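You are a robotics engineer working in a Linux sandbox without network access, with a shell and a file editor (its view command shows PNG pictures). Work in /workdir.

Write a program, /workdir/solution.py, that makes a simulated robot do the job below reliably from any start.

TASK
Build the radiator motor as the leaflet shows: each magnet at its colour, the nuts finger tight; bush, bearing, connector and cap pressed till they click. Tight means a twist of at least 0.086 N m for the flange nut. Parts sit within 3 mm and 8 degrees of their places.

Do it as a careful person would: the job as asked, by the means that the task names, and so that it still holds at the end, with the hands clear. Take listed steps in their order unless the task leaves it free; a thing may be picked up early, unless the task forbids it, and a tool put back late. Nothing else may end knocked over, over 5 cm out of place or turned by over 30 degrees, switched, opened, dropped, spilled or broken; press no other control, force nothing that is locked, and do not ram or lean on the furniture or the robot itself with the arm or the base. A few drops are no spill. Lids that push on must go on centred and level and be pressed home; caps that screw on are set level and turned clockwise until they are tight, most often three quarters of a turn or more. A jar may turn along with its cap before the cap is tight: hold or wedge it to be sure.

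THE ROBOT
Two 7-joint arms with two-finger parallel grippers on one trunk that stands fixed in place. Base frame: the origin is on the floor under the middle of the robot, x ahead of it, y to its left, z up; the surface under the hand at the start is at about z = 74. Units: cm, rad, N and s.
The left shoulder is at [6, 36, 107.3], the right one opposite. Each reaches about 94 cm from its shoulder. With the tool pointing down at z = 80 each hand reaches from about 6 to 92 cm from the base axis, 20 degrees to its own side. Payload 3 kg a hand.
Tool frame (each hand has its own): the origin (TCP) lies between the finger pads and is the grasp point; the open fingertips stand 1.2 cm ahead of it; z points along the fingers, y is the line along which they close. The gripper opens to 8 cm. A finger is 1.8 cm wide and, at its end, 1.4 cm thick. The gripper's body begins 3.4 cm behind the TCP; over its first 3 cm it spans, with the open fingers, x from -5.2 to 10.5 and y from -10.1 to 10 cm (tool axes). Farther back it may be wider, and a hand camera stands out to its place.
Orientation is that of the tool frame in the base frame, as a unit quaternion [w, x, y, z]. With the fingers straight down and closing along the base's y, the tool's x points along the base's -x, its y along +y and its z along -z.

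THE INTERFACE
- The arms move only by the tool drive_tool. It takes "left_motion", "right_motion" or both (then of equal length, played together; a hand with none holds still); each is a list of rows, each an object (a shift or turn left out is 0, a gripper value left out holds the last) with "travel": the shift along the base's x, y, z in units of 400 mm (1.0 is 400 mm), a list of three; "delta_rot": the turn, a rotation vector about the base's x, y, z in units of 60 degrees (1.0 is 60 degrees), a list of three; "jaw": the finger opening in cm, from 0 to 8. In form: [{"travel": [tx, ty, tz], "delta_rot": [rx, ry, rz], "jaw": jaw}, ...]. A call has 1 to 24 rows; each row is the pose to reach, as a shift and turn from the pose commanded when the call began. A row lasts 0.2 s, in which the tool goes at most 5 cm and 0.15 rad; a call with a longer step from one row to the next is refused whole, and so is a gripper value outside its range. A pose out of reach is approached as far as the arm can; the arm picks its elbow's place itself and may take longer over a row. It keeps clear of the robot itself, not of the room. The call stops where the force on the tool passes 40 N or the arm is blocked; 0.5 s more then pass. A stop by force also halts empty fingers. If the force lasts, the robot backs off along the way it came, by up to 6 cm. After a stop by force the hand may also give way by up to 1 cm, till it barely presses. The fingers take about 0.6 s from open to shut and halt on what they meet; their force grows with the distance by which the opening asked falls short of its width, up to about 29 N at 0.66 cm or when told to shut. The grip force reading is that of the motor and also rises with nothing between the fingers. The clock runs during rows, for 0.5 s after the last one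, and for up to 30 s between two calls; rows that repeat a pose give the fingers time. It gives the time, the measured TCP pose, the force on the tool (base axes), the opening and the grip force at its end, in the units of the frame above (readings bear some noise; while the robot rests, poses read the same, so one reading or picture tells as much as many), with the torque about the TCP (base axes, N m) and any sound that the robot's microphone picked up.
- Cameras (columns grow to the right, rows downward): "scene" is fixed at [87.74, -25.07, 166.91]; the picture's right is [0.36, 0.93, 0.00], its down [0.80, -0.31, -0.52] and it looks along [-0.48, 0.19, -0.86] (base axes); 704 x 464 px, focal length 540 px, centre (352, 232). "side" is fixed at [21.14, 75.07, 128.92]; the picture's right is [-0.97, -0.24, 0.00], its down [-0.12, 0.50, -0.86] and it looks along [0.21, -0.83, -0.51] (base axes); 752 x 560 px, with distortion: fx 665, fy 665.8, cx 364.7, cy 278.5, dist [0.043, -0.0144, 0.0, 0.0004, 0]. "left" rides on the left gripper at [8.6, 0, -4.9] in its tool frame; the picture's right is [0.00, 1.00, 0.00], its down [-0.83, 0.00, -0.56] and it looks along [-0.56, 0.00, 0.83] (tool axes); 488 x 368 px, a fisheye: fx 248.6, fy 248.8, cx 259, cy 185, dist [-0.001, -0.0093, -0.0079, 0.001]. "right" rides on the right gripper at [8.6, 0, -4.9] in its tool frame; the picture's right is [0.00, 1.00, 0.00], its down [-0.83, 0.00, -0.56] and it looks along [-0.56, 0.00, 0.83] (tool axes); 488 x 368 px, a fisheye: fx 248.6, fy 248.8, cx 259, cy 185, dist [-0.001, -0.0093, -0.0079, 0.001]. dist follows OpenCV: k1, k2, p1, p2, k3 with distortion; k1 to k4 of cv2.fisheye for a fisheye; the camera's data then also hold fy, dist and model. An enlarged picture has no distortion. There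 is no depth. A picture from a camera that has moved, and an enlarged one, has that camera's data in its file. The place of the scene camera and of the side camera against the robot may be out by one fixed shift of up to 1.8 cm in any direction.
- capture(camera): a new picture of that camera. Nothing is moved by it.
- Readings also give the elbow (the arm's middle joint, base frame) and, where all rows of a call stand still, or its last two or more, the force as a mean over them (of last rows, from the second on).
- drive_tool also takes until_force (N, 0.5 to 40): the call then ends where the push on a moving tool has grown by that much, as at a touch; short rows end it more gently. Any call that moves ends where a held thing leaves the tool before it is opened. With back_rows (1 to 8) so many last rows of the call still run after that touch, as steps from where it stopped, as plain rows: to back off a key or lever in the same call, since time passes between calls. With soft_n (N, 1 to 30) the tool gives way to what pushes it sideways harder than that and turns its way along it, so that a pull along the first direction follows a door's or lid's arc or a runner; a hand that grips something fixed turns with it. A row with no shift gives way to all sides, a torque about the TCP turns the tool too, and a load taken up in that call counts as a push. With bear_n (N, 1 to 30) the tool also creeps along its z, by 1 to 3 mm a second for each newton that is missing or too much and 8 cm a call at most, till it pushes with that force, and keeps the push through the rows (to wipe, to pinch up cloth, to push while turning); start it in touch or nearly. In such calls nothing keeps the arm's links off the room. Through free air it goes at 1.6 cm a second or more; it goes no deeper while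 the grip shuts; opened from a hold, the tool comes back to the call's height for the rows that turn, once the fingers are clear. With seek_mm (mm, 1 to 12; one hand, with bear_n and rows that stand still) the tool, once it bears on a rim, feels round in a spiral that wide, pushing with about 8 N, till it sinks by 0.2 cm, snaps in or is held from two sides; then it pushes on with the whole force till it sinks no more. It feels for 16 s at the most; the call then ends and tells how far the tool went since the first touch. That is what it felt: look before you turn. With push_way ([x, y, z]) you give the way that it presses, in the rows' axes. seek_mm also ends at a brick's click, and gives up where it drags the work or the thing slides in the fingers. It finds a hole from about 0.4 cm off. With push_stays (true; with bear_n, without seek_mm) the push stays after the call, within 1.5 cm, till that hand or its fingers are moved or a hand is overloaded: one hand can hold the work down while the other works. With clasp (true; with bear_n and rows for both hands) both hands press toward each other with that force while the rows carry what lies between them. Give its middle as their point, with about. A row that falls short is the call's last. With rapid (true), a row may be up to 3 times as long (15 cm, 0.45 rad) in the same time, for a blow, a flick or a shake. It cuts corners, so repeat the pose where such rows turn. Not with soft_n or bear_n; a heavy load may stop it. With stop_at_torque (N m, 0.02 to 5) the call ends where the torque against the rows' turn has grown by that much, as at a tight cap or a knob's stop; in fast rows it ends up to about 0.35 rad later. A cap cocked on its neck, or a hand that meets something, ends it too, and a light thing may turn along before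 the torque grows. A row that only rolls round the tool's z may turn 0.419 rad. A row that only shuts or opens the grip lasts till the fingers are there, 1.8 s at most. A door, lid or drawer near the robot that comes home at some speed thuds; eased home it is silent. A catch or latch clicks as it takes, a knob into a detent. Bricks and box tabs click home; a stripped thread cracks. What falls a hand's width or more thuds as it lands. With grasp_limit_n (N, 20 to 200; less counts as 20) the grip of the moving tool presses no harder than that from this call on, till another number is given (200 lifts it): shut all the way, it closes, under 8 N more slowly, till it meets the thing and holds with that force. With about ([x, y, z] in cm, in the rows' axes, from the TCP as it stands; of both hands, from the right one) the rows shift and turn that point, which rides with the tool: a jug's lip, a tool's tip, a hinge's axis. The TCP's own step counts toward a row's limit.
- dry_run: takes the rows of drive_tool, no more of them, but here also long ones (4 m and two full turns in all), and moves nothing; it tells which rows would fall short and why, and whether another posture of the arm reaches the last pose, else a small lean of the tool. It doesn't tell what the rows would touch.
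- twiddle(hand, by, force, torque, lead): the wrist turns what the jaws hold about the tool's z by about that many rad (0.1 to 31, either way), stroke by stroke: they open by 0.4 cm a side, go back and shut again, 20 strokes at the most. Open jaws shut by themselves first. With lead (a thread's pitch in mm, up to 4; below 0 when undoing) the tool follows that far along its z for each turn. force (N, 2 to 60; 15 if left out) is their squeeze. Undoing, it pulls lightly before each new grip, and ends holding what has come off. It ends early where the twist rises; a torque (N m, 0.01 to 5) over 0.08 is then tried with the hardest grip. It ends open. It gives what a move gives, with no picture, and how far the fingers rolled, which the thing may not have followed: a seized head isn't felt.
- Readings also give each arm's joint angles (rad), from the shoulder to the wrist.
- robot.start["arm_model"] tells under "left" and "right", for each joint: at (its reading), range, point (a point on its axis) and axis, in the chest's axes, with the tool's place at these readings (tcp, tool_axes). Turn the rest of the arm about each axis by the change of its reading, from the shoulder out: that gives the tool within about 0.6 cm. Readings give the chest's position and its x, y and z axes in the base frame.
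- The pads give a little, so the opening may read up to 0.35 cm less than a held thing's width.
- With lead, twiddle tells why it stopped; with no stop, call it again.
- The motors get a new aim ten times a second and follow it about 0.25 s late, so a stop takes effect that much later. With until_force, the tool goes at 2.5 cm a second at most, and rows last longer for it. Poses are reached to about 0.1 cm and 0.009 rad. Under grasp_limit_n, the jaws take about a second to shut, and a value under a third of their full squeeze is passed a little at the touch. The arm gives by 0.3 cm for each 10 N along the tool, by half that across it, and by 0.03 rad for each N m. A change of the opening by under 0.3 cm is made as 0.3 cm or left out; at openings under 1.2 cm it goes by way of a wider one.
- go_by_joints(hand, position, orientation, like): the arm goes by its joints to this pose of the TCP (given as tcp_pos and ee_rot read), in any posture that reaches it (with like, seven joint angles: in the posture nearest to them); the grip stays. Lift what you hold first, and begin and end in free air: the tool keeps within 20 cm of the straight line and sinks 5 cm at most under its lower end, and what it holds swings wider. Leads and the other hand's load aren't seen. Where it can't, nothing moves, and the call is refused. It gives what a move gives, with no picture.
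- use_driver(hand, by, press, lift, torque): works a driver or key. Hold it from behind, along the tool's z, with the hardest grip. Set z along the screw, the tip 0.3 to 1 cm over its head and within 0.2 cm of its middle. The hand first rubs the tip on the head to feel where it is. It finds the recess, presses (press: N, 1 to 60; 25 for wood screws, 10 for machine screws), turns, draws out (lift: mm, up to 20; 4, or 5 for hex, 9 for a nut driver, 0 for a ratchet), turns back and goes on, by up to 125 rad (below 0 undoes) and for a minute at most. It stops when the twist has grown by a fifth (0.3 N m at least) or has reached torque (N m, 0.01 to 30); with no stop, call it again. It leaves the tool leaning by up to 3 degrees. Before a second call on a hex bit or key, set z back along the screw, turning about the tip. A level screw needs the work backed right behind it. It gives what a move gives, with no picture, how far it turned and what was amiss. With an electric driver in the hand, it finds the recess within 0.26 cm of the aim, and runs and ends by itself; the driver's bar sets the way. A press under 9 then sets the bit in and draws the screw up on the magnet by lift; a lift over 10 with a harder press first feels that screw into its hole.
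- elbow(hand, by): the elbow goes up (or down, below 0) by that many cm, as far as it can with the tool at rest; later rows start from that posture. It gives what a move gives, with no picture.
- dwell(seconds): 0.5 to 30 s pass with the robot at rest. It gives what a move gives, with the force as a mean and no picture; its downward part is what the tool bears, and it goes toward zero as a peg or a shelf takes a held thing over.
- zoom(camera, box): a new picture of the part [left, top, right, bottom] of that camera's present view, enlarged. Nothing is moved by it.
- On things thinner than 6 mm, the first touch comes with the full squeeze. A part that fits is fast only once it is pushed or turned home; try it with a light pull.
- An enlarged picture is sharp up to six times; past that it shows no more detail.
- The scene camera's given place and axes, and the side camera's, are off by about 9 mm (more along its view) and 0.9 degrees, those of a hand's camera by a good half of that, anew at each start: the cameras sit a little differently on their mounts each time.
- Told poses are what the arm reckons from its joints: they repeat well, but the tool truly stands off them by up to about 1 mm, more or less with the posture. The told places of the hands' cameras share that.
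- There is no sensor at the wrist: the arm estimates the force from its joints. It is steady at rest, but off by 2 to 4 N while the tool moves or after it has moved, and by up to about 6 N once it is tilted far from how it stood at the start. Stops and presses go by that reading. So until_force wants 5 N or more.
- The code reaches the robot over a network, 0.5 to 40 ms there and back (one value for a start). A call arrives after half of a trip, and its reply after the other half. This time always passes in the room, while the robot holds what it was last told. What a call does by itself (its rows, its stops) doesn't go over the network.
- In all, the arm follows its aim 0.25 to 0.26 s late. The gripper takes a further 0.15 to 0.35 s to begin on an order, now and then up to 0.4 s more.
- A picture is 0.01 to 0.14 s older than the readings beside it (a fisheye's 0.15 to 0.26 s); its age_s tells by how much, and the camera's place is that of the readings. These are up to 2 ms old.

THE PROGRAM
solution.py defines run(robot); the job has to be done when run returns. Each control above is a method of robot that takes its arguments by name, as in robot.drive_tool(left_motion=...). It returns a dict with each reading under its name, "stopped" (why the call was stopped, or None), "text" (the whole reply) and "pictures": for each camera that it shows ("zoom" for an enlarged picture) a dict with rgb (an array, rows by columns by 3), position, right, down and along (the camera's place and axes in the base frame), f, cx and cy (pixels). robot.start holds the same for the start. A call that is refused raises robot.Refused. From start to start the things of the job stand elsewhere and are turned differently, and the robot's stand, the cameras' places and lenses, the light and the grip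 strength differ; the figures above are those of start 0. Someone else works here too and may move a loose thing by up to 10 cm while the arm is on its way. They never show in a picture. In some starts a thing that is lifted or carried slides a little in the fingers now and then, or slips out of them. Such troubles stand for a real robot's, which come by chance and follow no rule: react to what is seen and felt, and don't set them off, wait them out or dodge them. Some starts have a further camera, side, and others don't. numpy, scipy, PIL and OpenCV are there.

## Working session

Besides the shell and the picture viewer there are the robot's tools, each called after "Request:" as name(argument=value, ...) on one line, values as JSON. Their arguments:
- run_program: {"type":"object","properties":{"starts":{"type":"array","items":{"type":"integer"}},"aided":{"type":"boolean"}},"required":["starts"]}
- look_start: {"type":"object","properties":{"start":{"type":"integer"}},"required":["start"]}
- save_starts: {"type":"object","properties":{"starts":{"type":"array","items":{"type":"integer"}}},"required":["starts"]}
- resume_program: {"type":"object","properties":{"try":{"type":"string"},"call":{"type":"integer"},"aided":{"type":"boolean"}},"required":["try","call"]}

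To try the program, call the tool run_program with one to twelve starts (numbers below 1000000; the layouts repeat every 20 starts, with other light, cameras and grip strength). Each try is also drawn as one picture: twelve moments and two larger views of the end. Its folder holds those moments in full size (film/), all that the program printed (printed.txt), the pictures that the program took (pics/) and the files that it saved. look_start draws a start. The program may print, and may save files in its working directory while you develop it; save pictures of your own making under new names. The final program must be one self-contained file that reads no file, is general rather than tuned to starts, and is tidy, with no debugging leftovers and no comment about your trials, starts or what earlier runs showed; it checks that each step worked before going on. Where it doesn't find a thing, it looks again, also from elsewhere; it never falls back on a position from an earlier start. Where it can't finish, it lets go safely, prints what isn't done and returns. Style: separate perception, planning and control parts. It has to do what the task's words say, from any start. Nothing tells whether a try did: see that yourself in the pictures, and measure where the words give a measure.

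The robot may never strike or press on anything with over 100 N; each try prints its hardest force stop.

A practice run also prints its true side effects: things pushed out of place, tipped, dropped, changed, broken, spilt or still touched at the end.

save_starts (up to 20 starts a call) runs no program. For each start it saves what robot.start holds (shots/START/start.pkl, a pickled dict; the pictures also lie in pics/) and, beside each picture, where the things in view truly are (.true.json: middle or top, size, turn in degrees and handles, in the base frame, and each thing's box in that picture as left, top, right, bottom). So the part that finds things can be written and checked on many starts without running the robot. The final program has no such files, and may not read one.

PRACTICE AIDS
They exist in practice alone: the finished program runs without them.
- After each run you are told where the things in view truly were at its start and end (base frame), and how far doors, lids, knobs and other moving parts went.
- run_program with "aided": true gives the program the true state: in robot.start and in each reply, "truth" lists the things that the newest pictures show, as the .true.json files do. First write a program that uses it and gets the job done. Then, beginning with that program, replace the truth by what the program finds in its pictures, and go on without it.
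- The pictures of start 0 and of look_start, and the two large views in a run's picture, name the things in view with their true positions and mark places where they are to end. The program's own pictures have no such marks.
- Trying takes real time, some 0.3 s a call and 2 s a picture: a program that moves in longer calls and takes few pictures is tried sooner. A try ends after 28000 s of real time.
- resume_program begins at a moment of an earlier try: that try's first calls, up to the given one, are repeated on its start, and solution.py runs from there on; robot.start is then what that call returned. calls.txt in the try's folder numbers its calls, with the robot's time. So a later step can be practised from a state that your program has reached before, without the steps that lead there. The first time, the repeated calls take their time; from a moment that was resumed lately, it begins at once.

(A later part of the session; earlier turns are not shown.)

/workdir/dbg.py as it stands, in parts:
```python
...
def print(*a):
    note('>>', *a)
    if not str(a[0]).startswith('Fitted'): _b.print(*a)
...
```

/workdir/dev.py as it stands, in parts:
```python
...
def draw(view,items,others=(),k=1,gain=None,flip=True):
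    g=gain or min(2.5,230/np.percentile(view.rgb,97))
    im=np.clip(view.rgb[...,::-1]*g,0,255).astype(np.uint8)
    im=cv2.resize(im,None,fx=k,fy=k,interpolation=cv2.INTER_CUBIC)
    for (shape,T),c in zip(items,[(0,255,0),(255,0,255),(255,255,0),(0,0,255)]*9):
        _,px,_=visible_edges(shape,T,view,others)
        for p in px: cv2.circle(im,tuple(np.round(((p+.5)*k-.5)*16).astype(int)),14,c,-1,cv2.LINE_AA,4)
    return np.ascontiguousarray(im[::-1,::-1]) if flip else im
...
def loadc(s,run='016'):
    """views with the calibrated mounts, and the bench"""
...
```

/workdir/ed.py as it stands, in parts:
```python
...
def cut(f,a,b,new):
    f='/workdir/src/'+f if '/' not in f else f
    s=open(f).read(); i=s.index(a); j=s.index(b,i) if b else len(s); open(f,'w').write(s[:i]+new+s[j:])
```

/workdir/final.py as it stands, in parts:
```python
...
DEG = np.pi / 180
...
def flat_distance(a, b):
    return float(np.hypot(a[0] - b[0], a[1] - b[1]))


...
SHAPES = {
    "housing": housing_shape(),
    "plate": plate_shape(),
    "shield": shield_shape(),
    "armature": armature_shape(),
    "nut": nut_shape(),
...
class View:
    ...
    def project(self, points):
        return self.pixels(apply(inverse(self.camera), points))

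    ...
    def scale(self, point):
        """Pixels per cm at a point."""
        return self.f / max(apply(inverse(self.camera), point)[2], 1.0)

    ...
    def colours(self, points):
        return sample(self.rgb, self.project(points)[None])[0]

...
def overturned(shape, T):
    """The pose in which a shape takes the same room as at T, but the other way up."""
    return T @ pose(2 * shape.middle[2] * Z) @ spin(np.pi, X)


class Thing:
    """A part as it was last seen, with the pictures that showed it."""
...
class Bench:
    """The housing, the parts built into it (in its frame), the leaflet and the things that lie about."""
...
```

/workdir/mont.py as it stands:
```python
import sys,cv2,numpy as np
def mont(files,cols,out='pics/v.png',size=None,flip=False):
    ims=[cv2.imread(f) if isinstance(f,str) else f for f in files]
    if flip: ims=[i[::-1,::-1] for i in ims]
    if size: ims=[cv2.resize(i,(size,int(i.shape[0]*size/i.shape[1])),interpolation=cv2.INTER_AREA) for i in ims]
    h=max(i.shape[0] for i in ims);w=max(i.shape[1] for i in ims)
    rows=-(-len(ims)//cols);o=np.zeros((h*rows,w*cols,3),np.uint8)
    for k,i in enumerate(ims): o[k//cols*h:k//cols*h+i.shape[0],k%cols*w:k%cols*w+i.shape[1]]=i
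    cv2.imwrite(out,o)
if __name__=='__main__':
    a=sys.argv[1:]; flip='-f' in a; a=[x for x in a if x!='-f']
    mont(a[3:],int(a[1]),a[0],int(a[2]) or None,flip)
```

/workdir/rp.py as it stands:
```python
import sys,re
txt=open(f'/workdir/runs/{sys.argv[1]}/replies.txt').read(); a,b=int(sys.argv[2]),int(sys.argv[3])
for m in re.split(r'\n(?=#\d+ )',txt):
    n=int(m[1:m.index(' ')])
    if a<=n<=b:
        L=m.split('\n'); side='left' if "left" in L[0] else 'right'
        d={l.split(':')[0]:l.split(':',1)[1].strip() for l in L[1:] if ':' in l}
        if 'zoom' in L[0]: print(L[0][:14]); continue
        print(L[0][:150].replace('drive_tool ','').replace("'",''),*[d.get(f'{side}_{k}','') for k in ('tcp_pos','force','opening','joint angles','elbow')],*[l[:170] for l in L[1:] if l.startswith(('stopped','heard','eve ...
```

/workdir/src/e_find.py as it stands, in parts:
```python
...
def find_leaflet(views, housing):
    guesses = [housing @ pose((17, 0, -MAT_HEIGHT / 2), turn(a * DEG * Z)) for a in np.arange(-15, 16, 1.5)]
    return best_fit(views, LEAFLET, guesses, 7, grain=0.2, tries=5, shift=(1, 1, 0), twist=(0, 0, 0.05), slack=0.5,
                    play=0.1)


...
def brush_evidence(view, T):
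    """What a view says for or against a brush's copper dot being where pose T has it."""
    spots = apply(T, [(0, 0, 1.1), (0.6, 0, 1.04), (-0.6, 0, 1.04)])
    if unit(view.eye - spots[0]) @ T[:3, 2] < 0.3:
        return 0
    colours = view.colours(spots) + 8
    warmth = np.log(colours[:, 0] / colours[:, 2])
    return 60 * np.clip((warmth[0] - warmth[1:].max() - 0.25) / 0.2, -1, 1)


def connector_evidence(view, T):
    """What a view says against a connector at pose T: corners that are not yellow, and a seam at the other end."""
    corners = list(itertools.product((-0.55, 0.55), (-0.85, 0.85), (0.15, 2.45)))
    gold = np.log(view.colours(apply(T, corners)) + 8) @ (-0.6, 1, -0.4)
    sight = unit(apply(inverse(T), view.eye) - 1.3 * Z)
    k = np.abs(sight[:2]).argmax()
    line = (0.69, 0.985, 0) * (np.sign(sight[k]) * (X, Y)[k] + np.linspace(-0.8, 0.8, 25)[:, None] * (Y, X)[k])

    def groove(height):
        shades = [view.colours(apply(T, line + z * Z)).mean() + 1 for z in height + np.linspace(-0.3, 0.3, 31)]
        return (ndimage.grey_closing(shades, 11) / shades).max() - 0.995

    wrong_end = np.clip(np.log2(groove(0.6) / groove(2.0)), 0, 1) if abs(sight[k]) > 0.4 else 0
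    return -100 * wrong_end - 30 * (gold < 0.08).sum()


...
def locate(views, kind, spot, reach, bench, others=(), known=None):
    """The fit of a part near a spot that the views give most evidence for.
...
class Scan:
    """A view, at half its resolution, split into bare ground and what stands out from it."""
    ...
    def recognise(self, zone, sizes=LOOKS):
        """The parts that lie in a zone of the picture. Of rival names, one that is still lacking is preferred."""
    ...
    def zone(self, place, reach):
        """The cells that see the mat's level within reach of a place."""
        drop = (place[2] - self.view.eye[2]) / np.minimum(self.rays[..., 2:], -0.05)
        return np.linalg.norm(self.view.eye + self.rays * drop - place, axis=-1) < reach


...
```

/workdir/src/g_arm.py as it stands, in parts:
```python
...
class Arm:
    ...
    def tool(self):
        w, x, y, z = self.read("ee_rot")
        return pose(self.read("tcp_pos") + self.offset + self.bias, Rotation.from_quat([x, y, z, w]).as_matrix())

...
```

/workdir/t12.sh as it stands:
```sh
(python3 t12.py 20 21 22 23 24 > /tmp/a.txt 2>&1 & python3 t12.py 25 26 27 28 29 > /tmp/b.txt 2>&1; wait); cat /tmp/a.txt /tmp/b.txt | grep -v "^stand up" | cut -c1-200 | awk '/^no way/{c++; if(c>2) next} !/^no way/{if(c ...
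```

```bash
cd /workdir && for i in $(seq 110); do pgrep -f t3.py >/dev/null || break; sleep 5; done; cat /tmp/t3.out
```

```text
20 30 NEW cap 0.48 riv 0 - tilt 0  [ 43.  -47.6  74.4] cover [0.32 0.94] 2.0
20 38 NEW stand 0.43 riv 0 - tilt 0  [ 56.1 -17.9  75.4] cover [1.   0.64] 1.2
20 40 NEW connector 0.42 riv 0 - tilt 89  [ 33.  -13.2  74.6] cover [0.24 1.  ] 2.0
23 18 NEW connector 0.47 riv 0 - tilt 88  [35.1  2.4 75.5] cover [0.32 1.  ] 3.9
25 30 BAD nut 0.44 riv 0.22 brush tilt 94  [ 39.8 -40.5  74.7] cover [1.   0.71] 1.8
28 33 NEW stand 0.49 riv 0 - tilt 0  [ 51.1 -12.8  75.5] cover [1.   0.85] 1.8
stand 4 0.5125 min 0.43 maxriv 
spacer 7 0.588571 min 0.55 maxriv 0.51
cap 3 0.51 min 0.48 maxriv 
nut 42 0.66881 min 0.53 maxriv 0.38
red_magnet 18 0.831111 min 0.7 maxriv 
connector 7 0.641429 min 0.42 maxriv 
plate 9 0.696667 min 0.53 maxriv 
bush 11 0.62 min 0.53 maxriv 0.19
armature 9 0.554444 min 0.49 maxriv 
shield 9 0.732222 min 0.66 maxriv 0.21
blue_magnet 22 0.773636 min 0.5 maxriv 
bearing 9 0.631111 min 0.6 maxriv 0.21
brush 43 0.672558 min 0.48 maxriv 0.43
3.89689
```

```bash
cd /workdir && export OMP_NUM_THREADS=1 && grep "^25 30" /tmp/b; cat > t27.py <<'E'
from dev import *
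V,H=loadc(25); b=Bench(H,find_leaflet([V[0],V[5]],H).pose); v=V[30]
sc=Scan(v,b); th=sc.recognise(sc.zone(v.point,9))
print(v.point,[(t['name'],t['centre'],t.get('tilt')) for t in v.truth if flat_distance(t['centre'],(39.8,-40.5))<5])
ims=[]
for t in th:
    im=draw(v,[(t.shape,t.pose)],flip=False,k=2); c=(v.project(t.middle)*2).astype(int); r=int(2*2.6*v.scale(t.middle))
    im=np.ascontiguousarray(im[max(c[1]-r,0):c[1]+r,max(c[0]-r,0):c[0]+r]); im=cv2.resize(im,(380,380)); cv2.putText(im,f'{t.name} {t.score:.2f}',(5,28),0,1,(0,255,255),2); ims.append(im)
mont(ims+[draw(v,[],flip=False)],4,size=380)
E
python3 t27.py
```

```text
25 30 OK  bush 0.6 riv 0.13 connector tilt 0 0 [ 38.7 -46.8  74.6] cover [1.   0.87] 1.8
25 30 BAD nut 0.44 riv 0.22 brush tilt 94  [ 39.8 -40.5  74.7] cover [1.   0.71] 1.8
[ 38.5 -46.8  74.5] [('carbon brush', [39.9, -40.3, 74.5], 0)]
```

View /workdir/pics/v.png

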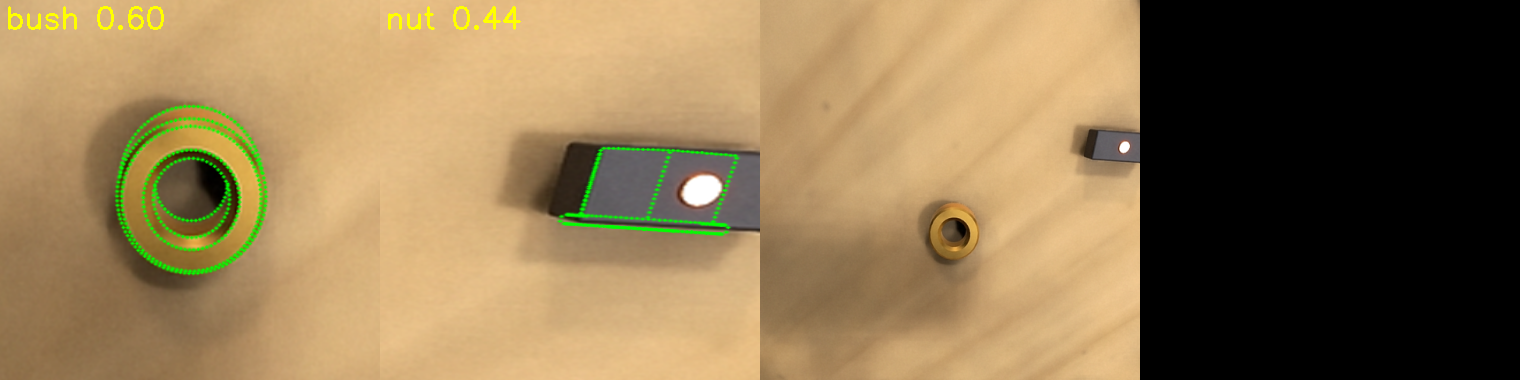

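```bash
cd /workdir && export OMP_NUM_THREADS=1 && python3 - <<'E'
from ed import *
cut('e_find.py','''    colours = view.colours(spots) + 8
    warmth''','''def connector_evidence''','''    red, _, blue = np.log(view.colours(spots) + 8).T
    warmer, brighter = (values[0] - values[1:].max() for values in (red - blue, red))
    return 60 * np.clip(max(warmer - 0.25, brighter - 0.35) / 0.2, -1, 1)


''')
E
cat > t28.py <<'E'
from dev import *
for s in (20,21,25,26):
    V,H=loadc(s); b=Bench(H,find_leaflet([V[0],V[5]],H).pose)
    for i,v in enumerate(V):
        if v.tag!='run' or v.tool[2,3]<86.2: continue
        tr=min(v.truth,key=lambda t:flat_distance(t['centre'],v.point))
        if 'brush' not in tr['name']: continue
        f=locate([v],'brush',np.array(tr['centre']),0.8,b)
        print(s,i,tr['tilt'],round(Thing('brush',f.pose).tilt/DEG),round(f.match,2),round(brush_evidence(v,f.pose)),round(brush_evidence(v,overturned(SHAPES['brush'],f.pose))))
E
python3 t28.py; sh t12.sh 2>&1 | tail -5; sh mk.sh && cp -r src src_023 && sh final.sh
```

```text
20 18 0 93 0.27 0 0
20 32 0 2 0.79 60 0
20 38 0 4 0.75 60 0
20 46 38 36 0.74 60 0
21 18 0 87 0.38 0 0
21 30 35 36 0.81 60 0
21 38 0 0 0.65 60 0
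21 40 0 0 0.66 60 0
21 46 0 1 0.72 60 0
25 20 0 179 0.4 0 -60
25 34 0 0 0.67 60 0
25 36 0 1 0.74 60 0
25 38 0 3 0.82 60 0
25 40 0 2 0.71 60 0
26 20 0 94 0.5 0 0
26 34 0 0 0.78 60 0
26 38 0 0 0.63 60 0
Traceback (most recent call last):
  File "/workdir/t12.py", line 49, in <module>
    seat,i=B.offer(hold,seats); b.built.append(Thing(name,seat)); del seats[i]
           ^^^^^^^
AttributeError: 'Builder' object has no attribute 'offer'
2592 lines; longest 120
unused ['_', 'run']
undefined set()
```

```bash
cd /workdir && export OMP_NUM_THREADS=1 && sed -i 's/seat,i=B.offer(hold,seats);/seat,i,_t=B.choose_seat(hold,seats); B.crew.travel(hold.arm,_t);/' t12.py && sh t12.sh 2>&1 | tail -8
```

```text
== 28 [47.06  3.11]
no way right [29.004 -6.198 87.002] [ 33.076 -11.736  79.714] [-30. -28.   0.] [ 1.411  0.137 -0.449  2.465 -0.057  1.031 -0.189]
no way right [29.004 -6.198 87.002] [ 33.345 -11.891  79.803] [-30. -24.   0.] [ 1.411  0.137 -0.449  2.465 -0.057  1.031 -0.189]
  ...4
  MANY connector 2
swings [2, 5] [0.64, 0.72] 20
== 29 [52.14 -2.07]
swings [0, 5] [0.58, 0.84] 20
```

Request:
run_program(starts=[102,103,108,109,121,125])

```text
start 102: the program ran to its end; ended at 1741 s after 1053 calls; force stops 0; side effects: none; picture: runs/023_start102/film.png
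truly, at the start (base frame, cm): red field magnet middle [46.1, 31.7, 76.3], turned 81.0 degrees; blue field magnet middle [40.6, 22.5, 76.3], turned -90.0 degrees; red field magnet middle [40.6, 10.5, 76.3], turned -90.0 degrees; blue field magnet middle [32.4, 11.7, 74.6], turned -16.0 degrees; rewound armature middle [33.6, 0.6, 77.5], turned -64.0 degrees; brush plate middle [54.5, 13.5, 75.7], turned -90.0 degrees; carbon brush middle [38.8, -37.0, 75.4], turned -77.0 degrees; carbon brush middle [50.2, -35.1, 75.4], turned 90.0 degrees; carbon brush middle [51.0, -21.5, 75.4], turned 133.0 degrees; carbon brush middle [43.9, -15.4, 75.4], turned 19.0 degrees; nylon spacer middle [32.0, -44.9, 74.3], turned 117.0 degrees; motor end shield middle [63.0, 27.6, 75.7], turned 152.0 degrees; bronze bush middle [42.8, -21.7, 75.4], turned -89.0 degrees; shaft bearing middle [48.5, -42.1, 74.4], turned -125.0 degrees; flange nut middle [39.1, -18.0, 75.3], turned -90.0 degrees; flange nut middle [31.8, -19.0, 74.4], turned 136.0 degrees
truly, at the end (base frame, cm): red field magnet middle [52.1, 2.1, 77.5], turned 90.0 degrees; blue field magnet middle [48.1, -2.0, 77.5], turned 180.0 degrees; red field magnet middle [52.1, -6.1, 77.5], turned -90.0 degrees; blue field magnet middle [56.2, -2.0, 77.5], turned 0.0 degrees; rewound armature middle [52.1, -2.0, 78.8], turned -64.0 degrees; brush plate middle [51.1, -2.0, 80.1], turned -90.0 degrees; carbon brush middle [49.6, -2.0, 80.1], turned 178.0 degrees; carbon brush middle [54.7, -2.0, 80.1], turned -2.0 degrees; carbon brush middle [52.2, -4.5, 80.1], turned 89.0 degrees; carbon brush middle [52.2, 0.5, 80.1], turned 90.0 degrees; nylon spacer middle [52.1, -2.0, 81.0], turned -153.0 degrees; motor end shield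 middle [51.9, -2.0, 81.7], turned -90.0 degrees; bronze bush middle [52.1, -2.0, 75.8], turned -59.0 degrees; shaft bearing middle [52.1, -2.0, 81.8], turned -81.0 degrees; flange nut middle [56.0, -6.6, 81.6], turned -86.0 degrees; flange nut middle [47.5, 1.9, 81.6], turned 117.0 degrees
The brush has to be taken again: the brush is not where it was.
Stopped, as the nut could not be taken. Not fitted: 2 x nut, 1 x cap, 1 x connector.

start 103: the program ran to its end; ended at 1886 s after 902 calls; force stops 0; side effects: none; picture: runs/023_start103/film.png
truly, at the start (base frame, cm): red field magnet middle [40.9, 34.7, 76.3], turned -164.0 degrees; blue field magnet middle [35.6, 27.5, 76.3], turned -90.0 degrees; red field magnet middle [32.7, 10.7, 76.3], turned 42.0 degrees; blue field magnet middle [27.2, 23.7, 75.4], turned -79.0 degrees; rewound armature middle [51.1, -13.0, 78.4], turned -90.0 degrees; brush plate middle [52.4, 17.3, 75.7], turned 94.0 degrees; carbon brush middle [27.4, -18.2, 74.5], turned -119.0 degrees; carbon brush middle [28.3, 5.0, 74.5], turned 139.0 degrees; carbon brush middle [57.0, -20.4, 75.4], turned 48.0 degrees; carbon brush middle [35.0, -36.1, 74.5], turned -176.0 degrees; nylon spacer middle [59.3, -36.2, 74.3], turned -64.0 degrees; motor end shield middle [58.1, 33.8, 75.7], turned 77.0 degrees; bronze bush middle [66.9, -28.7, 74.5], turned -168.0 degrees; shaft bearing middle [44.7, -26.2, 75.3], turned -176.0 degrees; flange nut middle [34.1, -13.0, 75.3], turned -90.0 degrees; flange nut middle [32.9, -19.4, 75.3], turned 38.0 degrees
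truly, at the end (base frame, cm): red field magnet middle [47.2, -1.0, 77.5], turned -90.0 degrees; blue field magnet middle [43.1, 3.0, 77.5], turned 180.0 degrees; red field magnet middle [47.1, 7.0, 77.5], turned 91.0 degrees; blue field magnet middle [51.2, 3.0, 77.5], turned 0.0 degrees; rewound armature middle [47.1, 3.0, 78.8], turned -74.0 degrees; brush plate middle [46.0, 3.0, 80.1], turned -90.0 degrees; carbon brush middle [49.6, 3.1, 80.1], turned -180.0 degrees; carbon brush middle [47.1, 0.5, 80.1], turned 90.0 degrees; carbon brush middle [47.0, 5.6, 80.1], turned 90.0 degrees; carbon brush middle [44.6, 3.0, 80.1], turned 1.0 degrees; nylon spacer middle [47.1, 3.0, 81.0], turned -18.0 degrees; motor end shield middle [47.0, 3.0, 81.7], turned -90.0 degrees; bronze bush middle [47.1, 3.0, 75.8], turned -145.0 degrees; shaft bearing middle [47.1, 3.0, 81.8], turned -145.0 degrees; flange nut middle [51.0, 7.6, 81.6], turned -69.0 degrees; flange nut middle [42.5, -0.9, 81.6], turned 56.0 degrees
The bush did not go in: the right arm was stopped: stopped in row 4 (right hand): the held thing left the tool; the commanded pose is now the measured one.
The brush has to be taken again: the brush is not where it was.

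start 108: the program ran to its end; ended at 1992 s after 972 calls; force stops 0; side effects: none; picture: runs/023_start108/film.png
truly, at the start (base frame, cm): red field magnet middle [46.7, 32.2, 76.3], turned 63.0 degrees; blue field magnet middle [35.6, 27.5, 76.3], turned -90.0 degrees; red field magnet middle [31.0, 9.0, 76.3], turned -173.0 degrees; blue field magnet middle [26.5, 28.7, 75.4], turned 12.0 degrees; rewound armature middle [53.5, -19.3, 78.4], turned 38.0 degrees; brush plate middle [49.1, 20.8, 75.7], turned -126.0 degrees; carbon brush middle [44.3, -16.6, 75.4], turned 12.0 degrees; carbon brush middle [43.6, -38.3, 74.5], turned -122.0 degrees; carbon brush middle [26.5, -22.5, 74.5], turned -110.0 degrees; carbon brush middle [27.3, -38.0, 74.5], turned 172.0 degrees; nylon spacer middle [36.9, -37.3, 74.3], turned 136.0 degrees; motor end shield middle [44.9, 42.1, 75.3], turned -90.0 degrees; bronze bush middle [53.0, -37.3, 74.5], turned 8.0 degrees; shaft bearing middle [68.4, -25.2, 74.4], turned -120.0 degrees; flange nut middle [34.1, -13.0, 75.3], turned -90.0 degrees; flange nut middle [27.3, -16.5, 74.4], turned 24.0 degrees
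truly, at the end (base frame, cm): red field magnet middle [47.1, 7.1, 77.5], turned 90.0 degrees; blue field magnet middle [43.1, 3.0, 77.5], turned -179.0 degrees; red field magnet middle [47.1, -1.0, 77.5], turned -89.0 degrees; blue field magnet middle [51.1, 3.0, 77.5], turned 0.0 degrees; rewound armature middle [47.1, 3.0, 78.8], turned 68.0 degrees; brush plate middle [46.0, 3.0, 80.1], turned -90.0 degrees; carbon brush middle [47.1, 5.5, 80.1], turned 90.0 degrees; carbon brush middle [47.1, 0.5, 80.1], turned -90.0 degrees; carbon brush middle [49.6, 3.0, 80.1], turned 179.0 degrees; carbon brush middle [44.6, 3.0, 80.1], turned 0.0 degrees; nylon spacer middle [47.2, 3.0, 81.0], turned -179.0 degrees; motor end shield middle [46.9, 3.0, 81.7], turned -90.0 degrees; bronze bush middle [47.1, 3.0, 75.8], turned 52.0 degrees; shaft bearing middle [47.1, 3.0, 81.8], turned -120.0 degrees; flange nut middle [51.0, 7.6, 81.6], turned -68.0 degrees; flange nut middle [42.5, 6.8, 81.6], turned 47.0 degrees
The blue magnet has to be taken again: the fingers met something on their way down.
The blue magnet has to be taken again: the fingers met something on their way down.
The blue magnet has to be taken again: the fingers met something on their way down.
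The blue magnet has to be taken again: the fingers met something on their way down.
The blue magnet has to be taken again: the fingers met something on their way down.
The brush does not sit right yet.

start 109: the program ran to its end; ended at 1835 s after 913 calls; force stops 0; side effects: none; picture: runs/023_start109/film.png
truly, at the start (base frame, cm): red field magnet middle [43.3, 31.5, 76.3], turned 9.0 degrees; blue field magnet middle [40.6, 22.5, 76.3], turned -90.0 degrees; red field magnet middle [35.9, 2.7, 76.3], turned -68.0 degrees; blue field magnet middle [40.2, 11.6, 76.3], turned -111.0 degrees; rewound armature middle [62.7, -43.7, 77.5], turned -105.0 degrees; brush plate middle [54.5, 13.5, 75.7], turned -90.0 degrees; carbon brush middle [51.5, -28.4, 75.4], turned 32.0 degrees; carbon brush middle [67.9, -22.5, 74.5], turned 22.0 degrees; carbon brush middle [49.1, -42.6, 74.5], turned -105.0 degrees; carbon brush middle [51.6, -20.2, 75.4], turned -111.0 degrees; nylon spacer middle [78.8, -28.0, 74.3], turned -118.0 degrees; motor end shield middle [57.1, 29.0, 75.7], turned -179.0 degrees; bronze bush middle [32.8, -27.9, 74.5], turned -16.0 degrees; shaft bearing middle [31.0, -16.9, 74.4], turned -159.0 degrees; flange nut middle [39.1, -18.0, 75.3], turned -90.0 degrees; flange nut middle [40.9, -24.5, 75.3], turned 107.0 degrees
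truly, at the end (base frame, cm): red field magnet middle [52.1, 2.1, 77.5], turned 89.0 degrees; blue field magnet middle [56.1, -1.9, 77.5], turned 0.0 degrees; red field magnet middle [52.1, -6.0, 77.5], turned -90.0 degrees; blue field magnet middle [48.1, -2.0, 77.5], turned -180.0 degrees; rewound armature middle [52.1, -2.0, 78.8], turned -59.0 degrees; brush plate middle [51.0, -2.0, 80.1], turned -90.0 degrees; carbon brush middle [54.7, -1.9, 80.1], turned 0.0 degrees; carbon brush middle [52.1, -4.5, 80.1], turned 91.0 degrees; carbon brush middle [49.6, -2.0, 80.1], turned -179.0 degrees; carbon brush middle [52.1, 0.6, 80.1], turned -90.0 degrees; motor end shield middle [51.9, -2.0, 81.7], turned -90.0 degrees; bronze bush middle [52.1, -2.0, 75.8], turned 148.0 degrees; shaft bearing middle [52.1, -2.0, 81.8], turned -158.0 degrees; flange nut middle [56.0, -6.6, 81.6], turned -86.0 degrees; flange nut middle [47.5, 1.9, 81.6], turned 116.0 degrees; flange nut middle [47.5, -5.8, 81.6], turned -148.0 degrees
The brush did not go in: it stays on the edge of its seat.

start 121: the program ran to its end; ended at 2088 s after 1038 calls; force stops 0; side effects: none; picture: runs/023_start121/film.png
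truly, at the start (base frame, cm): red field magnet middle [41.6, 30.5, 76.3], turned -37.0 degrees; blue field magnet middle [35.6, 22.5, 76.3], turned -90.0 degrees; red field magnet middle [30.8, 14.7, 76.3], turned 112.0 degrees; blue field magnet middle [26.5, 20.7, 75.4], turned -10.0 degrees; rewound armature middle [65.9, -33.1, 77.5], turned 79.0 degrees; brush plate middle [45.7, 13.1, 75.7], turned -105.0 degrees; carbon brush middle [46.6, -21.2, 75.4], turned -11.0 degrees; carbon brush middle [28.4, -19.8, 74.5], turned -161.0 degrees; carbon brush middle [32.7, -2.3, 75.4], turned 109.0 degrees; carbon brush middle [52.9, -38.2, 75.1], turned 114.0 degrees; nylon spacer middle [26.3, -35.9, 74.3], turned -115.0 degrees; motor end shield middle [59.1, 28.4, 75.7], turned -75.0 degrees; bronze bush middle [56.4, -28.7, 75.4], turned -54.0 degrees; shaft bearing middle [27.5, -15.9, 74.4], turned -128.0 degrees; flange nut middle [34.1, -18.0, 75.3], turned -90.0 degrees; flange nut middle [30.4, -24.0, 75.3], turned -34.0 degrees
truly, at the end (base frame, cm): red field magnet middle [47.1, 2.0, 77.5], turned 91.0 degrees; blue field magnet middle [43.0, -2.0, 77.5], turned -180.0 degrees; red field magnet middle [47.1, -6.0, 77.5], turned -89.0 degrees; blue field magnet middle [51.1, -2.0, 77.5], turned -1.0 degrees; rewound armature middle [47.1, -2.0, 78.8], turned 123.0 degrees; brush plate middle [46.0, -2.0, 80.1], turned -90.0 degrees; carbon brush middle [47.1, 0.6, 80.1], turned 90.0 degrees; carbon brush middle [49.7, -1.9, 80.1], turned -180.0 degrees; carbon brush middle [47.1, -4.5, 80.1], turned 90.0 degrees; carbon brush middle [44.6, -2.0, 80.1], turned 1.0 degrees; nylon spacer middle [47.1, -2.0, 81.0], turned -22.0 degrees; motor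 end shield middle [46.9, -2.0, 81.7], turned -90.0 degrees; bronze bush middle [47.1, -2.0, 75.8], turned 9.0 degrees; shaft bearing middle [47.1, -2.0, 81.8], turned -72.0 degrees; flange nut middle [42.5, 1.9, 81.6], turned -81.0 degrees; flange nut middle [50.9, 2.6, 81.6], turned -20.0 degrees
The blue magnet has to be taken again: the fingers met something on their way down.
The blue magnet has to be taken again: the fingers met something on their way down.
The blue magnet has to be taken again: the fingers met something on their way down.
The blue magnet has to be taken again: the fingers met something on their way down.
The blue magnet has to be taken again: the fingers met something on their way down.

start 125: the program ran to its end; ended at 1768 s after 858 calls; force stops 0; side effects: none; picture: runs/023_start125/film.png
truly, at the start (base frame, cm): red field magnet middle [51.7, 40.7, 75.4], turned 75.0 degrees; blue field magnet middle [40.6, 22.5, 76.3], turned -90.0 degrees; red field magnet middle [32.0, 13.7, 75.4], turned 63.0 degrees; blue field magnet middle [40.6, 16.5, 76.3], turned -90.0 degrees; rewound armature middle [40.3, 1.1, 78.4], turned 112.0 degrees; brush plate middle [54.5, 13.5, 75.7], turned -90.0 degrees; carbon brush middle [58.0, -39.4, 74.5], turned 6.0 degrees; carbon brush middle [31.6, -26.9, 74.5], turned 10.0 degrees; carbon brush middle [49.5, -41.6, 74.5], turned 90.0 degrees; carbon brush middle [39.9, -40.2, 74.5], turned 48.0 degrees; nylon spacer middle [49.5, -46.7, 74.3], turned 175.0 degrees; motor end shield middle [39.2, 36.3, 75.4], turned -132.0 degrees; bronze bush middle [38.5, -46.8, 74.5], turned 109.0 degrees; shaft bearing middle [36.2, -7.8, 75.3], turned 136.0 degrees; flange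 nut middle [39.1, -18.0, 75.3], turned -90.0 degrees; flange nut middle [32.0, -19.5, 74.4], turned 143.0 degrees
truly, at the end (base frame, cm): red field magnet middle [52.1, -6.1, 77.5], turned -90.0 degrees; blue field magnet middle [56.1, -2.0, 77.5], turned -1.0 degrees; red field magnet middle [52.1, 2.0, 77.5], turned 89.0 degrees; blue field magnet middle [48.1, -1.9, 77.5], turned 179.0 degrees; rewound armature middle [52.1, -2.0, 78.8], turned 112.0 degrees; brush plate middle [51.1, -2.0, 80.1], turned -90.0 degrees; carbon brush middle [49.7, -1.9, 80.1], turned 0.0 degrees; carbon brush middle [54.7, -1.9, 80.1], turned 0.0 degrees; carbon brush middle [52.2, 0.6, 80.1], turned 90.0 degrees; carbon brush middle [52.2, -4.5, 80.1], turned 90.0 degrees; nylon spacer middle [52.1, -2.0, 81.0], turned -142.0 degrees; motor end shield middle [52.0, -2.0, 81.7], turned -90.0 degrees; bronze bush middle [52.1, -2.0, 75.8], turned 168.0 degrees; shaft bearing middle [52.1, -2.0, 81.8], turned 136.0 degrees; flange nut middle [56.0, -6.6, 81.6], turned -86.0 degrees; flange nut middle [47.5, -5.8, 81.6], turned 151.0 degrees
```

```bash
cd /workdir && for s in 102 103 108 109 121 125; do echo $s $(grep -c Fitted runs/023_start$s/notes.txt) $(grep cpu runs/023_start$s/notes.txt); done; grep -v "no way" runs/023_start102/notes.txt | awk '/Fitted: nut/{c++} c>=2' | cut -c1-220 | head -60
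```

```text
102 16 [1053 v209] cpu 244 t 1740.7 MB 397
103 20 [902 v188] cpu 204 t 1885.5 MB 363
108 20 [972 v200] cpu 209 t 1991.9 MB 366
109 20 [913 v179] cpu 174 t 1834.5 MB 385
121 20 [1038 v205] cpu 227 t 2088.4 MB 383
125 20 [858 v168] cpu 184 t 1767.8 MB 365
[661 v149] >> Fitted: nut.
[666 v151] found nut [ 33.7 -28.7  74.5] t0 0.68;
[666 v151] top nut [ 33.75 -28.67  74.04   0.     0.    27.91] 0
[672 v151] shoved nut [ 36.09 -27.32  76.61] [ 33.28 -28.91  76.63] [-1.6  0.8 -1.5]
[679 v153] found nut [ 33.7 -28.7  74.5] t0 0.70;
[679 v153] top nut [ 33.73 -28.71  74.04   0.     0.    28.44] 0
[685 v153] shoved nut [ 36.07 -27.36  76.61] [ 33.29 -28.94  76.66] [ 0.3 -0.2 -0.7]
[692 v155] found nut [ 33.7 -28.7  74.5] t0 0.70;
[692 v155] top nut [ 33.75 -28.71  74.04   0.     0.    28.48] 0
[698 v155] shoved nut [ 36.09 -27.36  76.61] [ 33.25 -28.96  76.61] [-0.6  0.5 -0.4]
[705 v157] found nut [ 33.8 -28.7  74.5] t0 0.70;
[705 v157] top nut [ 33.75 -28.68  74.04   0.     0.    28.39] 0
[711 v157] shoved nut [ 36.09 -27.33  76.61] [ 33.25 -28.94  76.63] [ 0.   0.7 -1.2]
[718 v159] found nut [ 33.8 -28.7  74.5] t0 0.69;
[718 v159] top nut [ 33.76 -28.69  74.04   0.     0.    28.39] 0
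[724 v159] shoved nut [ 36.1  -27.33  76.61] [ 33.3  -28.89  76.65] [-1.5  0.6 -0.9]
[731 v161] found nut [ 33.7 -28.7  74.5] t0 0.69;
[731 v161] top nut [ 33.73 -28.68  74.04   0.     0.    28.48] 0
[737 v161] shoved nut [ 36.07 -27.33  76.61] [ 33.22 -28.94  76.65] [-1.4  1.5 -0.9]
[744 v163] found nut [ 33.8 -28.7  74.5] t0 0.70;
[744 v163] top nut [ 33.75 -28.71  74.04   0.     0.    28.52] 0
[750 v163] shoved nut [ 36.09 -27.36  76.61] [ 33.31 -28.95  76.64] [-1.3  0.5 -1.3]
[757 v165] found nut [ 33.8 -28.7  74.5] t0 0.70;
[757 v165] top nut [ 33.76 -28.68  74.04   0.     0.    28.35] 0
[763 v165] shoved nut [ 36.09 -27.33  76.61] [ 33.35 -28.89  76.71] [-1.4  0.5 -1.8]
[770 v167] found nut [ 33.7 -28.7  74.5] t0 0.69;
[770 v167] top nut [ 33.74 -28.71  74.04   0.     0.    28.56] 0
[776 v167] shoved nut [ 36.08 -27.36  76.61] [ 33.3  -28.96  76.67] [-0.3  1.8 -0.8]
[783 v169] found nut [ 33.7 -28.7  74.5] t0 0.69;
[783 v169] top nut [ 33.74 -28.7   74.04   0.     0.    28.43] 0
[789 v169] shoved nut [ 36.08 -27.35  76.61] [ 33.26 -28.95  76.67] [-1.2  1.2 -1.5]
[796 v171] found nut [ 33.8 -28.7  74.5] t0 0.71;
[796 v171] top nut [ 33.75 -28.68  74.04   0.     0.    28.49] 0
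[802 v171] shoved nut [ 36.09 -27.33  76.61] [ 33.29 -28.94  76.68] [-1.5  0.8  0.2]
[809 v173] found nut [ 33.8 -28.7  74.5] t0 0.70;
[809 v173] top nut [ 33.76 -28.7   74.04   0.     0.    28.35] 0
[815 v173] shoved nut [ 36.1  -27.35  76.61] [ 33.27 -28.97  76.55] [-0.9  0.3 -0.6]
[822 v175] found nut [ 33.8 -28.7  74.5] t0 0.69;
[822 v175] top nut [ 33.76 -28.7   74.04   0.     0.    28.42] 0
[828 v175] shoved nut [ 36.1  -27.35  76.61] [ 33.31 -28.97  76.62] [-0.8  1.2 -1.1]
[832 v175] swung right [8.81, -35.2, 139.81] [ 0.31 -0.17 -0.01  2.83 -0.11  0.81 -0.13] [ 0.01 -0.   -0.01  0.   -0.   -0.    0.  ] [0.04 0.  ]
[836 v177] found nut [ 33.7 -28.7  74.5] t0 0.70;
[836 v177] top nut [ 33.74 -28.67  74.04   0.     0.    28.53] 0
[842 v177] shoved nut [ 36.08 -27.32  76.61] [ 33.21 -28.91  76.63] [-0.2  0.3  0. ]
[849 v179] found nut [ 33.7 -28.7  74.5] t0 0.70;
[849 v179] top nut [ 33.72 -28.71  74.04   0.     0.    28.35] 0
[855 v179] shoved nut [ 36.06 -27.36  76.61] [ 33.24 -29.01  76.64] [-0.8  0.9 -1.9]
[862 v181] found nut [ 33.8 -28.7  74.5] t0 0.69;
[862 v181] top nut [ 33.75 -28.69  74.04   0.     0.    28.5 ] 0
[868 v181] shoved nut [ 36.09 -27.34  76.61] [ 33.32 -28.9   76.59] [-0.8  1.1 -1.3]
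[875 v183] found nut [ 33.7 -28.7  74.5] t0 0.69;
[875 v183] top nut [ 33.73 -28.68  74.04   0.     0.    28.44] 0
[881 v183] shoved nut [ 36.07 -27.33  76.61] [ 33.24 -29.04  76.65] [-0.4  1.2 -1.1]
[888 v185] found nut [ 33.7 -28.7  74.5] t0 0.69;
[888 v185] top nut [ 33.75 -28.7   74.04   0.     0.    28.48] 0
[894 v185] shoved nut [ 36.09 -27.35  76.61] [ 33.32 -29.01  76.68] [ 0.1  1.6 -1.3]
[901 v187] found nut [ 33.7 -28.7  74.5] t0 0.70;
[901 v187] top nut [ 33.74 -28.71  74.04   0.     0.    28.49] 0
[907 v187] shoved nut [ 36.08 -27.36  76.61] [ 33.25 -29.02  76.59] [-0.2  1.4 -0.7]
[914 v189] found nut [ 33.7 -28.7  74.5] t0 0.70;
```

```bash
cd /workdir && grep -v "no way" runs/023_start108/notes.txt | awk '/Fitted: blue/{c++} c==1' | cut -c1-200 | head -60; echo; grep -v "no way" runs/023_start121/notes.txt | awk '/Fitted: blue/{c++} c==1' | grep -E "blocked|stand up|at grasp|top " | cut -c1-200 | head -30
```

```text
[201 v57] >> Fitted: blue magnet.
[205 v58] found blue magnet [26.6 28.7 75.6] t0 0.61;
[206 v59] top blue magnet [27.05 28.82 74.14  0.    0.   11.74] 0
[208 v59] stand up 0.6 [-78.26  40.     0.  ] [35.6  18.21 77.73] [-90.  40.   0.]
[211 v60] two blue magnet [27.06 28.83 74.14  0.    0.   11.72] [ 0.    0.    0.    0.    0.   -0.02] 0.77
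[215 v60] blocked [ 0.02  0.06 -2.27] [1.  0.9 2.7]
[216 v60] >> The blue magnet has to be taken again: the fingers met something on their way down.
[220 v61] found blue magnet [26.7 28.7 75.6] t0 0.58;
[221 v62] top blue magnet [27.06 28.81 74.14  0.    0.   11.78] 0
[223 v62] stand up 0.6 [-78.22  40.     0.  ] [35.6  18.21 77.73] [-90.  40.   0.]
[226 v63] two blue magnet [27.06 28.82 74.15  0.    0.   11.76] [ 0.    0.01  0.01  0.    0.   -0.02] 0.76
[228 v63] blocked [-0.02 -0.03 -2.31] [ 1.7 -0.7  1.5]
[229 v63] >> The blue magnet has to be taken again: the fingers met something on their way down.
[234 v65] found blue magnet [26.7 28.8 75.6] t0 0.70;
[235 v66] top blue magnet [27.06 28.87 74.13  0.    0.   11.77] 0
[237 v66] stand up 0.6 [-78.23  40.     0.  ] [35.6  18.21 77.73] [-90.  40.   0.]
[240 v67] two blue magnet [27.08 28.88 74.14  0.    0.   11.77] [0.02 0.   0.01 0.   0.   0.  ] 0.76
[242 v67] blocked [-0.05  0.02 -2.31] [ 0.9 -0.1  2.2]
[243 v67] >> The blue magnet has to be taken again: the fingers met something on their way down.
[248 v69] found blue magnet [26.7 28.9 75.6] t0 0.71;
[249 v70] top blue magnet [27.05 28.92 74.14  0.    0.   11.69] 0
[251 v70] stand up 0.6 [-78.31  40.     0.  ] [35.6  18.21 77.73] [-90.  40.   0.]
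[254 v71] two blue magnet [27.07 28.94 74.14  0.    0.   11.67] [ 0.02  0.01  0.    0.    0.   -0.01] 0.77
[258 v71] blocked [ 0.04 -0.   -2.24] [ 1.4 -0.4  1.8]
[259 v71] >> The blue magnet has to be taken again: the fingers met something on their way down.
[263 v72] found blue magnet [26.7 28.9 75.6] t0 0.61;
[264 v73] top blue magnet [27.03 28.96 74.13  0.    0.   11.63] 0
[266 v73] stand up 0.6 [-78.37  40.     0.  ] [35.6  18.21 77.73] [-90.  40.   0.]
[269 v74] two blue magnet [27.06 28.96 74.15  0.    0.   11.64] [ 0.03 -0.01  0.01  0.    0.    0.01] 0.78
[271 v74] blocked [ 0.05  0.02 -2.24] [ 1.2 -0.2  1.2]
[272 v74] >> The blue magnet has to be taken again: the fingers met something on their way down.
[277 v76] found blue magnet [26.6 29.2 75.6] t0 0.56;
[278 v77] top blue magnet [26.92 29.42 74.17  0.    0.   17.53] 0
[280 v77] stand up 0.6 [-72.47  48.     0.  ] [35.6  18.89 77.78] [-90.  48.   0.]
[283 v78] two blue magnet [27.04 29.01 74.13  0.    0.   11.68] [-0.   -0.43 -0.04  0.    0.   -5.85] 0.77
[289 v78] at grasp [-0.01  0.03 -0.02] [ 1.3 -0.5  1.3] [-78.32  48.     0.  ]
[291 v78] shut 0.62 35.7 [ 1.7 -0.6  0.8]
[295 v78] put down [ 0.01 -0.09 -0.  ] [ 2.1 -1.2  1.6]
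[301 v79] found blue magnet [35.2 19.  76.5] t0 0.78;
[302 v80] top blue magnet [35.6  18.98 75.03  0.    0.    0.3 ] 0
[306 v81] two blue magnet [35.61 18.99 75.02  0.    0.    0.33] [ 0.01  0.02 -0.01  0.    0.    0.02] 0.82
[310 v81] at grasp [0.01 0.02 0.04] [0.1 0.7 0.4] [-89.67  -0.     0.  ]
[312 v81] shut 0.55 38.2 [-0.1  0.5  0.3]
[317 v82] held [ 0.01 -0.01  0.03] [ 0.88  0.48 -0.04] 0.73
[318 v83] motor [ 0.08 -0.02 -0.    0.1  -0.01 -0.1 ] 0.64
[320 v83] down 0 [-0.   -0.    1.08] [-0.4  0.2  0.4] 0.55
[323 v84] motor [ 0.07 -0.01  0.01  0.12  0.11 -0.1 ] 0.64
[323 v84] CHECK blue magnet [-0.09 -0.02  0.04 -0.07  0.27  0.21] 0.68

[203 v60] top blue magnet [ 27.    20.74  74.1    0.     0.   -10.07] 0
[205 v60] stand up 0.6 [-100.07   32.      0.  ] [37.84 23.54 77.78] [-60.  32.   0.]
[212 v61] blocked [-0.07  0.01 -1.96] [-1.6 -0.7  0.9]
[218 v63] top blue magnet [ 26.97  20.79  74.1    0.     0.   -10.08] 0
[220 v63] stand up 0.6 [-100.08   48.      0.  ] [37.1 23.4 77.3] [-120.   48.    0.]
[225 v64] blocked [ 0.06  0.03 -3.03] [-1.4 -0.8  2.1]
[231 v66] top blue magnet [ 27.    20.78  74.11   0.     0.   -10.14] 0
[233 v66] stand up 0.6 [-100.14   32.      0.  ] [37.84 23.54 77.78] [-60.  32.   0.]
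[238 v67] blocked [-0.01 -0.03 -1.96] [-2.4  0.   1.3]
[244 v69] top blue magnet [ 27.01  20.77  74.1    0.     0.   -10.11] 0
[246 v69] stand up 0.6 [-100.11   32.      0.  ] [37.84 23.54 77.78] [-60.  32.   0.]
[252 v70] blocked [-0.03 -0.03 -1.93] [-3.1 -1.   0.9]
[258 v72] top blue magnet [ 27.03  20.78  74.11   0.     0.   -10.11] 0
[260 v72] stand up 0.6 [-100.11   32.      0.  ] [37.84 23.54 77.78] [-60.  32.   0.]
[265 v73] blocked [-0.02 -0.03 -1.91] [-2.4 -0.3  3.8]
[271 v75] top blue magnet [ 27.04  20.81  74.11   0.     0.   -10.07] 0
[273 v75] stand up 0.6 [-100.07   32.      0.  ] [37.84 23.54 77.78] [-60.  32.   0.]
[278 v76] at grasp [-0.01 -0.03 -0.02] [-0.5 -0.2  0.7] [-100.05   32.      0.  ]
[291 v78] top blue magnet [37.41 24.27 75.    0.    0.   39.09] 0
[299 v79] at grasp [-0.01 -0.01  0.03] [-1.6 -1.6 -0.7] [-50.89  -0.     0.  ]
```

```bash
cd /workdir && python3 rp.py 023_start108 212 216 | cut -c1-330; python3 rp.py 023_start121 209 213 | cut -c1-330;  python3 rp.py 023_start121 274 278 | cut -c1-330; grep -n "no way" runs/023_start102/notes.txt | sed -n '1,12p' | cut -c1-200; grep -c "no way" runs/023_start102/notes.txt; cat t13.py
```

```text
#212 {left_motion: (2, [-0.01, 0.3, -0.39], 1.4)} [27.44, 25.96, 78.91] [1.9, -0.7, 1.9] 1.38 [0.82, 0.169, -0.15, 2.826, -0.574, 0.805, -0.168] [16.0, 27.1, 137.11]
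#213 {left_motion: (1, [-0.03, 0.04, 0.01], None)} [27.43, 26.06, 78.9] [1.7, -1.0, 1.4] 1.38 [0.819, 0.168, -0.152, 2.827, -0.578, 0.801, -0.159] [16.0, 27.1, 137.11]
#214 {left_motion: (1, [-0.01, -0.05, 0.02], None)} [27.45, 25.96, 78.89] [2.0, -0.3, 1.0] 1.38 [0.82, 0.169, -0.15, 2.826, -0.574, 0.803, -0.159] [16.0, 27.1, 137.11]
#215 {left_motion: (12, [-0.42, 1.9, -2.23], None), until_force: 8} [27.38, 26.45, 78.41] [1.0, 0.9, 2.7] 1.38 [0.813, 0.185, -0.159, 2.831, -0.595, 0.782, -0.15] [16.4, 26.92, 136.89] stopped in row 5 (left hand): the force on the tool changed by as much as was asked; the commanded pose now lies on the row's line, as far along 
#216 {left_motion: (4, [0.1, -0.8, 0.93], None)} [27.42, 25.64, 79.34] [0.5, 0.1, 0.4] 1.38 [0.822, 0.152, -0.141, 2.824, -0.56, 0.82, -0.166] [15.61, 27.42, 137.3]
#209 {left_motion: (2, [0.06, 0.41, -0.66], 1.4)} [26.36, 18.31, 79.11] [-3.3, -2.5, -0.3] 1.38 [0.897, 0.138, -0.026, 2.822, -0.691, 0.689, -0.229] [14.0, 26.42, 137.51]
#210 {left_motion: (1, [0.07, 0.05, -0.02], None)} [26.49, 18.43, 79.01] [-2.0, -1.2, -0.7] 1.38 [0.981, 0.14, -0.115, 2.826, -0.679, 0.672, -0.237] [13.8, 26.09, 137.38]
#211 {left_motion: (1, [-0.04, -0.06, 0.07], None)} [26.49, 18.34, 79.11] [-1.8, -0.6, -1.4] 1.38 [0.979, 0.136, -0.112, 2.824, -0.675, 0.677, -0.239] [13.71, 26.2, 137.49]
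#212 {left_motion: (11, [0.2, 1.44, -2.32], None), until_force: 8} [26.5, 18.7, 78.41] [-1.6, -0.7, 0.9] 1.38 [0.972, 0.162, -0.119, 2.824, -0.702, 0.653, -0.222] [14.2, 25.7, 137.2] stopped in row 6 (left hand): the force on the tool changed by as much as was asked; the commanded pose now lies on the row's line, as far along as
#213 {left_motion: (4, [-0.14, -0.75, 1.35], None)} [26.37, 18.05, 79.76] [-1.1, 0.0, 0.3] 1.38 [0.979, 0.112, -0.098, 2.827, -0.66, 0.696, -0.255] [13.19, 26.69, 137.79]
#274 {left_motion: (9, [-2.15, -0.19, -0.25], 4.0)} [26.85, 17.15, 86.91] [-3.3, 1.5, -0.1] 4.0 [0.792, -0.141, 0.145, 2.834, -0.49, 0.913, -0.426] [7.69, 32.6, 139.7]
#275 {left_motion: (7, [-0.42, 0.88, -7.18], None)} [26.47, 18.1, 79.72] [-2.6, -1.4, 1.0] 4.0 [0.747, 0.115, 0.12, 2.824, -0.695, 0.71, -0.225] [13.99, 27.3, 137.8]
#276 zoom {'ca
#277 {left_motion: (2, [0.02, 0.35, -0.63], 1.4)} [26.46, 18.42, 79.1] [-2.5, -0.1, 0.3] 1.38 [0.742, 0.136, 0.112, 2.822, -0.721, 0.693, -0.215] [14.49, 26.89, 137.48]
#278 {left_motion: (11, [0.28, 1.45, -2.32], None), until_force: 8} [26.71, 19.86, 76.79] [-0.5, -0.2, 0.7] 1.38 [0.728, 0.222, 0.065, 2.817, -0.845, 0.63, -0.138] [16.78, 25.71, 136.28]
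65:[200 v58] no way left [34.33  8.03 86.69] [37.69 11.95 79.67] [ -0. -28.   0.] [ 0.5   0.19  0.32  2.39 -0.19  1.06 -0.09]
66:[200 v58] no way left [34.33  8.03 86.69] [38.03 11.95 79.67] [ -0. -28.   0.] [ 0.5   0.19  0.32  2.39 -0.19  1.06 -0.09]
67:[200 v58] no way left [34.33  8.03 86.69] [37.67 11.95 79.76] [ -0. -24.   0.] [ 0.5   0.19  0.32  2.39 -0.19  1.06 -0.09]
75:[221 v61] no way left [42.65  8.78 87.43] [37.45 12.03 79.67] [ -0.21 -28.     0.  ] [ 0.43  0.31  0.25  2.17 -0.2   1.16 -0.1 ]
76:[221 v61] no way left [42.65  8.78 87.43] [37.79 12.03 79.76] [ -0.21 -24.     0.  ] [ 0.43  0.31  0.25  2.17 -0.2   1.16 -0.1 ]
77:[221 v61] no way left [42.65  8.78 87.43] [37.79 12.03 79.67] [ -0.21 -28.     0.  ] [ 0.43  0.31  0.25  2.17 -0.2   1.16 -0.1 ]
78:[221 v61] no way left [42.65  8.78 87.43] [37.46 12.03 79.76] [ -0.21 -24.     0.  ] [ 0.43  0.31  0.25  2.17 -0.2   1.16 -0.1 ]
79:[222 v61] no way left [42.65  8.78 87.43] [38.04 10.76 79.67] [ 30. -28.   0.] [ 0.43  0.31  0.25  2.17 -0.2   1.16 -0.1 ]
80:[222 v61] no way left [42.65  8.78 87.43] [38.31 10.91 79.76] [ 30. -24.   0.] [ 0.43  0.31  0.25  2.17 -0.2   1.16 -0.1 ]
81:[222 v61] no way left [42.65  8.78 87.43] [38.02 10.75 79.76] [ 30. -24.   0.] [ 0.43  0.31  0.25  2.17 -0.2   1.16 -0.1 ]
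89:[243 v64] no way left [42.77  8.73 87.45] [37.82 10.77 79.67] [ 29.43 -28.     0.  ] [ 0.36  0.32  0.32  2.17 -0.22  1.15 -0.07]
11
from dev import *
start=pickle.load(open('shots/10/start.pkl','rb'))
def why(s,side,q,p,ang,on=3.5,roll=None):
    sg=1 if side=='left' else -1
    V,H=loadc(s); b=Bench(H,find_leaflet([V[0],V[5]],H).pose)
    b.loose=[Thing(*a) for a in pickle.load(open(f'cache/loose{s}.pkl','rb'))]
    L=Linkage(start['arm_model'][side],pose(start['chest position']),sg); q=np.array(q)
    T=pose(p,attitude(*np.array(ang)*DEG)); S=L.frames(q)[0]
    legs=route(S,T,2,Space(b.bodies(),sg),H[2,3]+12); print('legs',legs and [len(l) for l in legs])
    if not legs: return
    rows=sum(legs,[])+path([T,T@pose(on*Z)],sg); room=Space(b.bodies()+b.ground(),sg)
    if roll is not None: q=L.swings(q,roll)[-1]
    for t in rows:
        q=L.solve(q,t)
        if q is None: print('none'); break
        print('  ',t[:3,3].round(1),q.round(2),np.minimum(L.leeway(q,room),9).round(1),round(stretch(t,sg),1))
if __name__=='__main__':
    why(28,'right',[0.721,0.197,0.025,2.345,-0.126,1.083,-0.142],[33.093,-11.785,79.714],[-30,-28,0])
    why(20,'left',[0.544,0.28,0.099,2.226,-0.15,1.121,-0.13],[37.611,14.057,79.533],[0,-28,0])
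```

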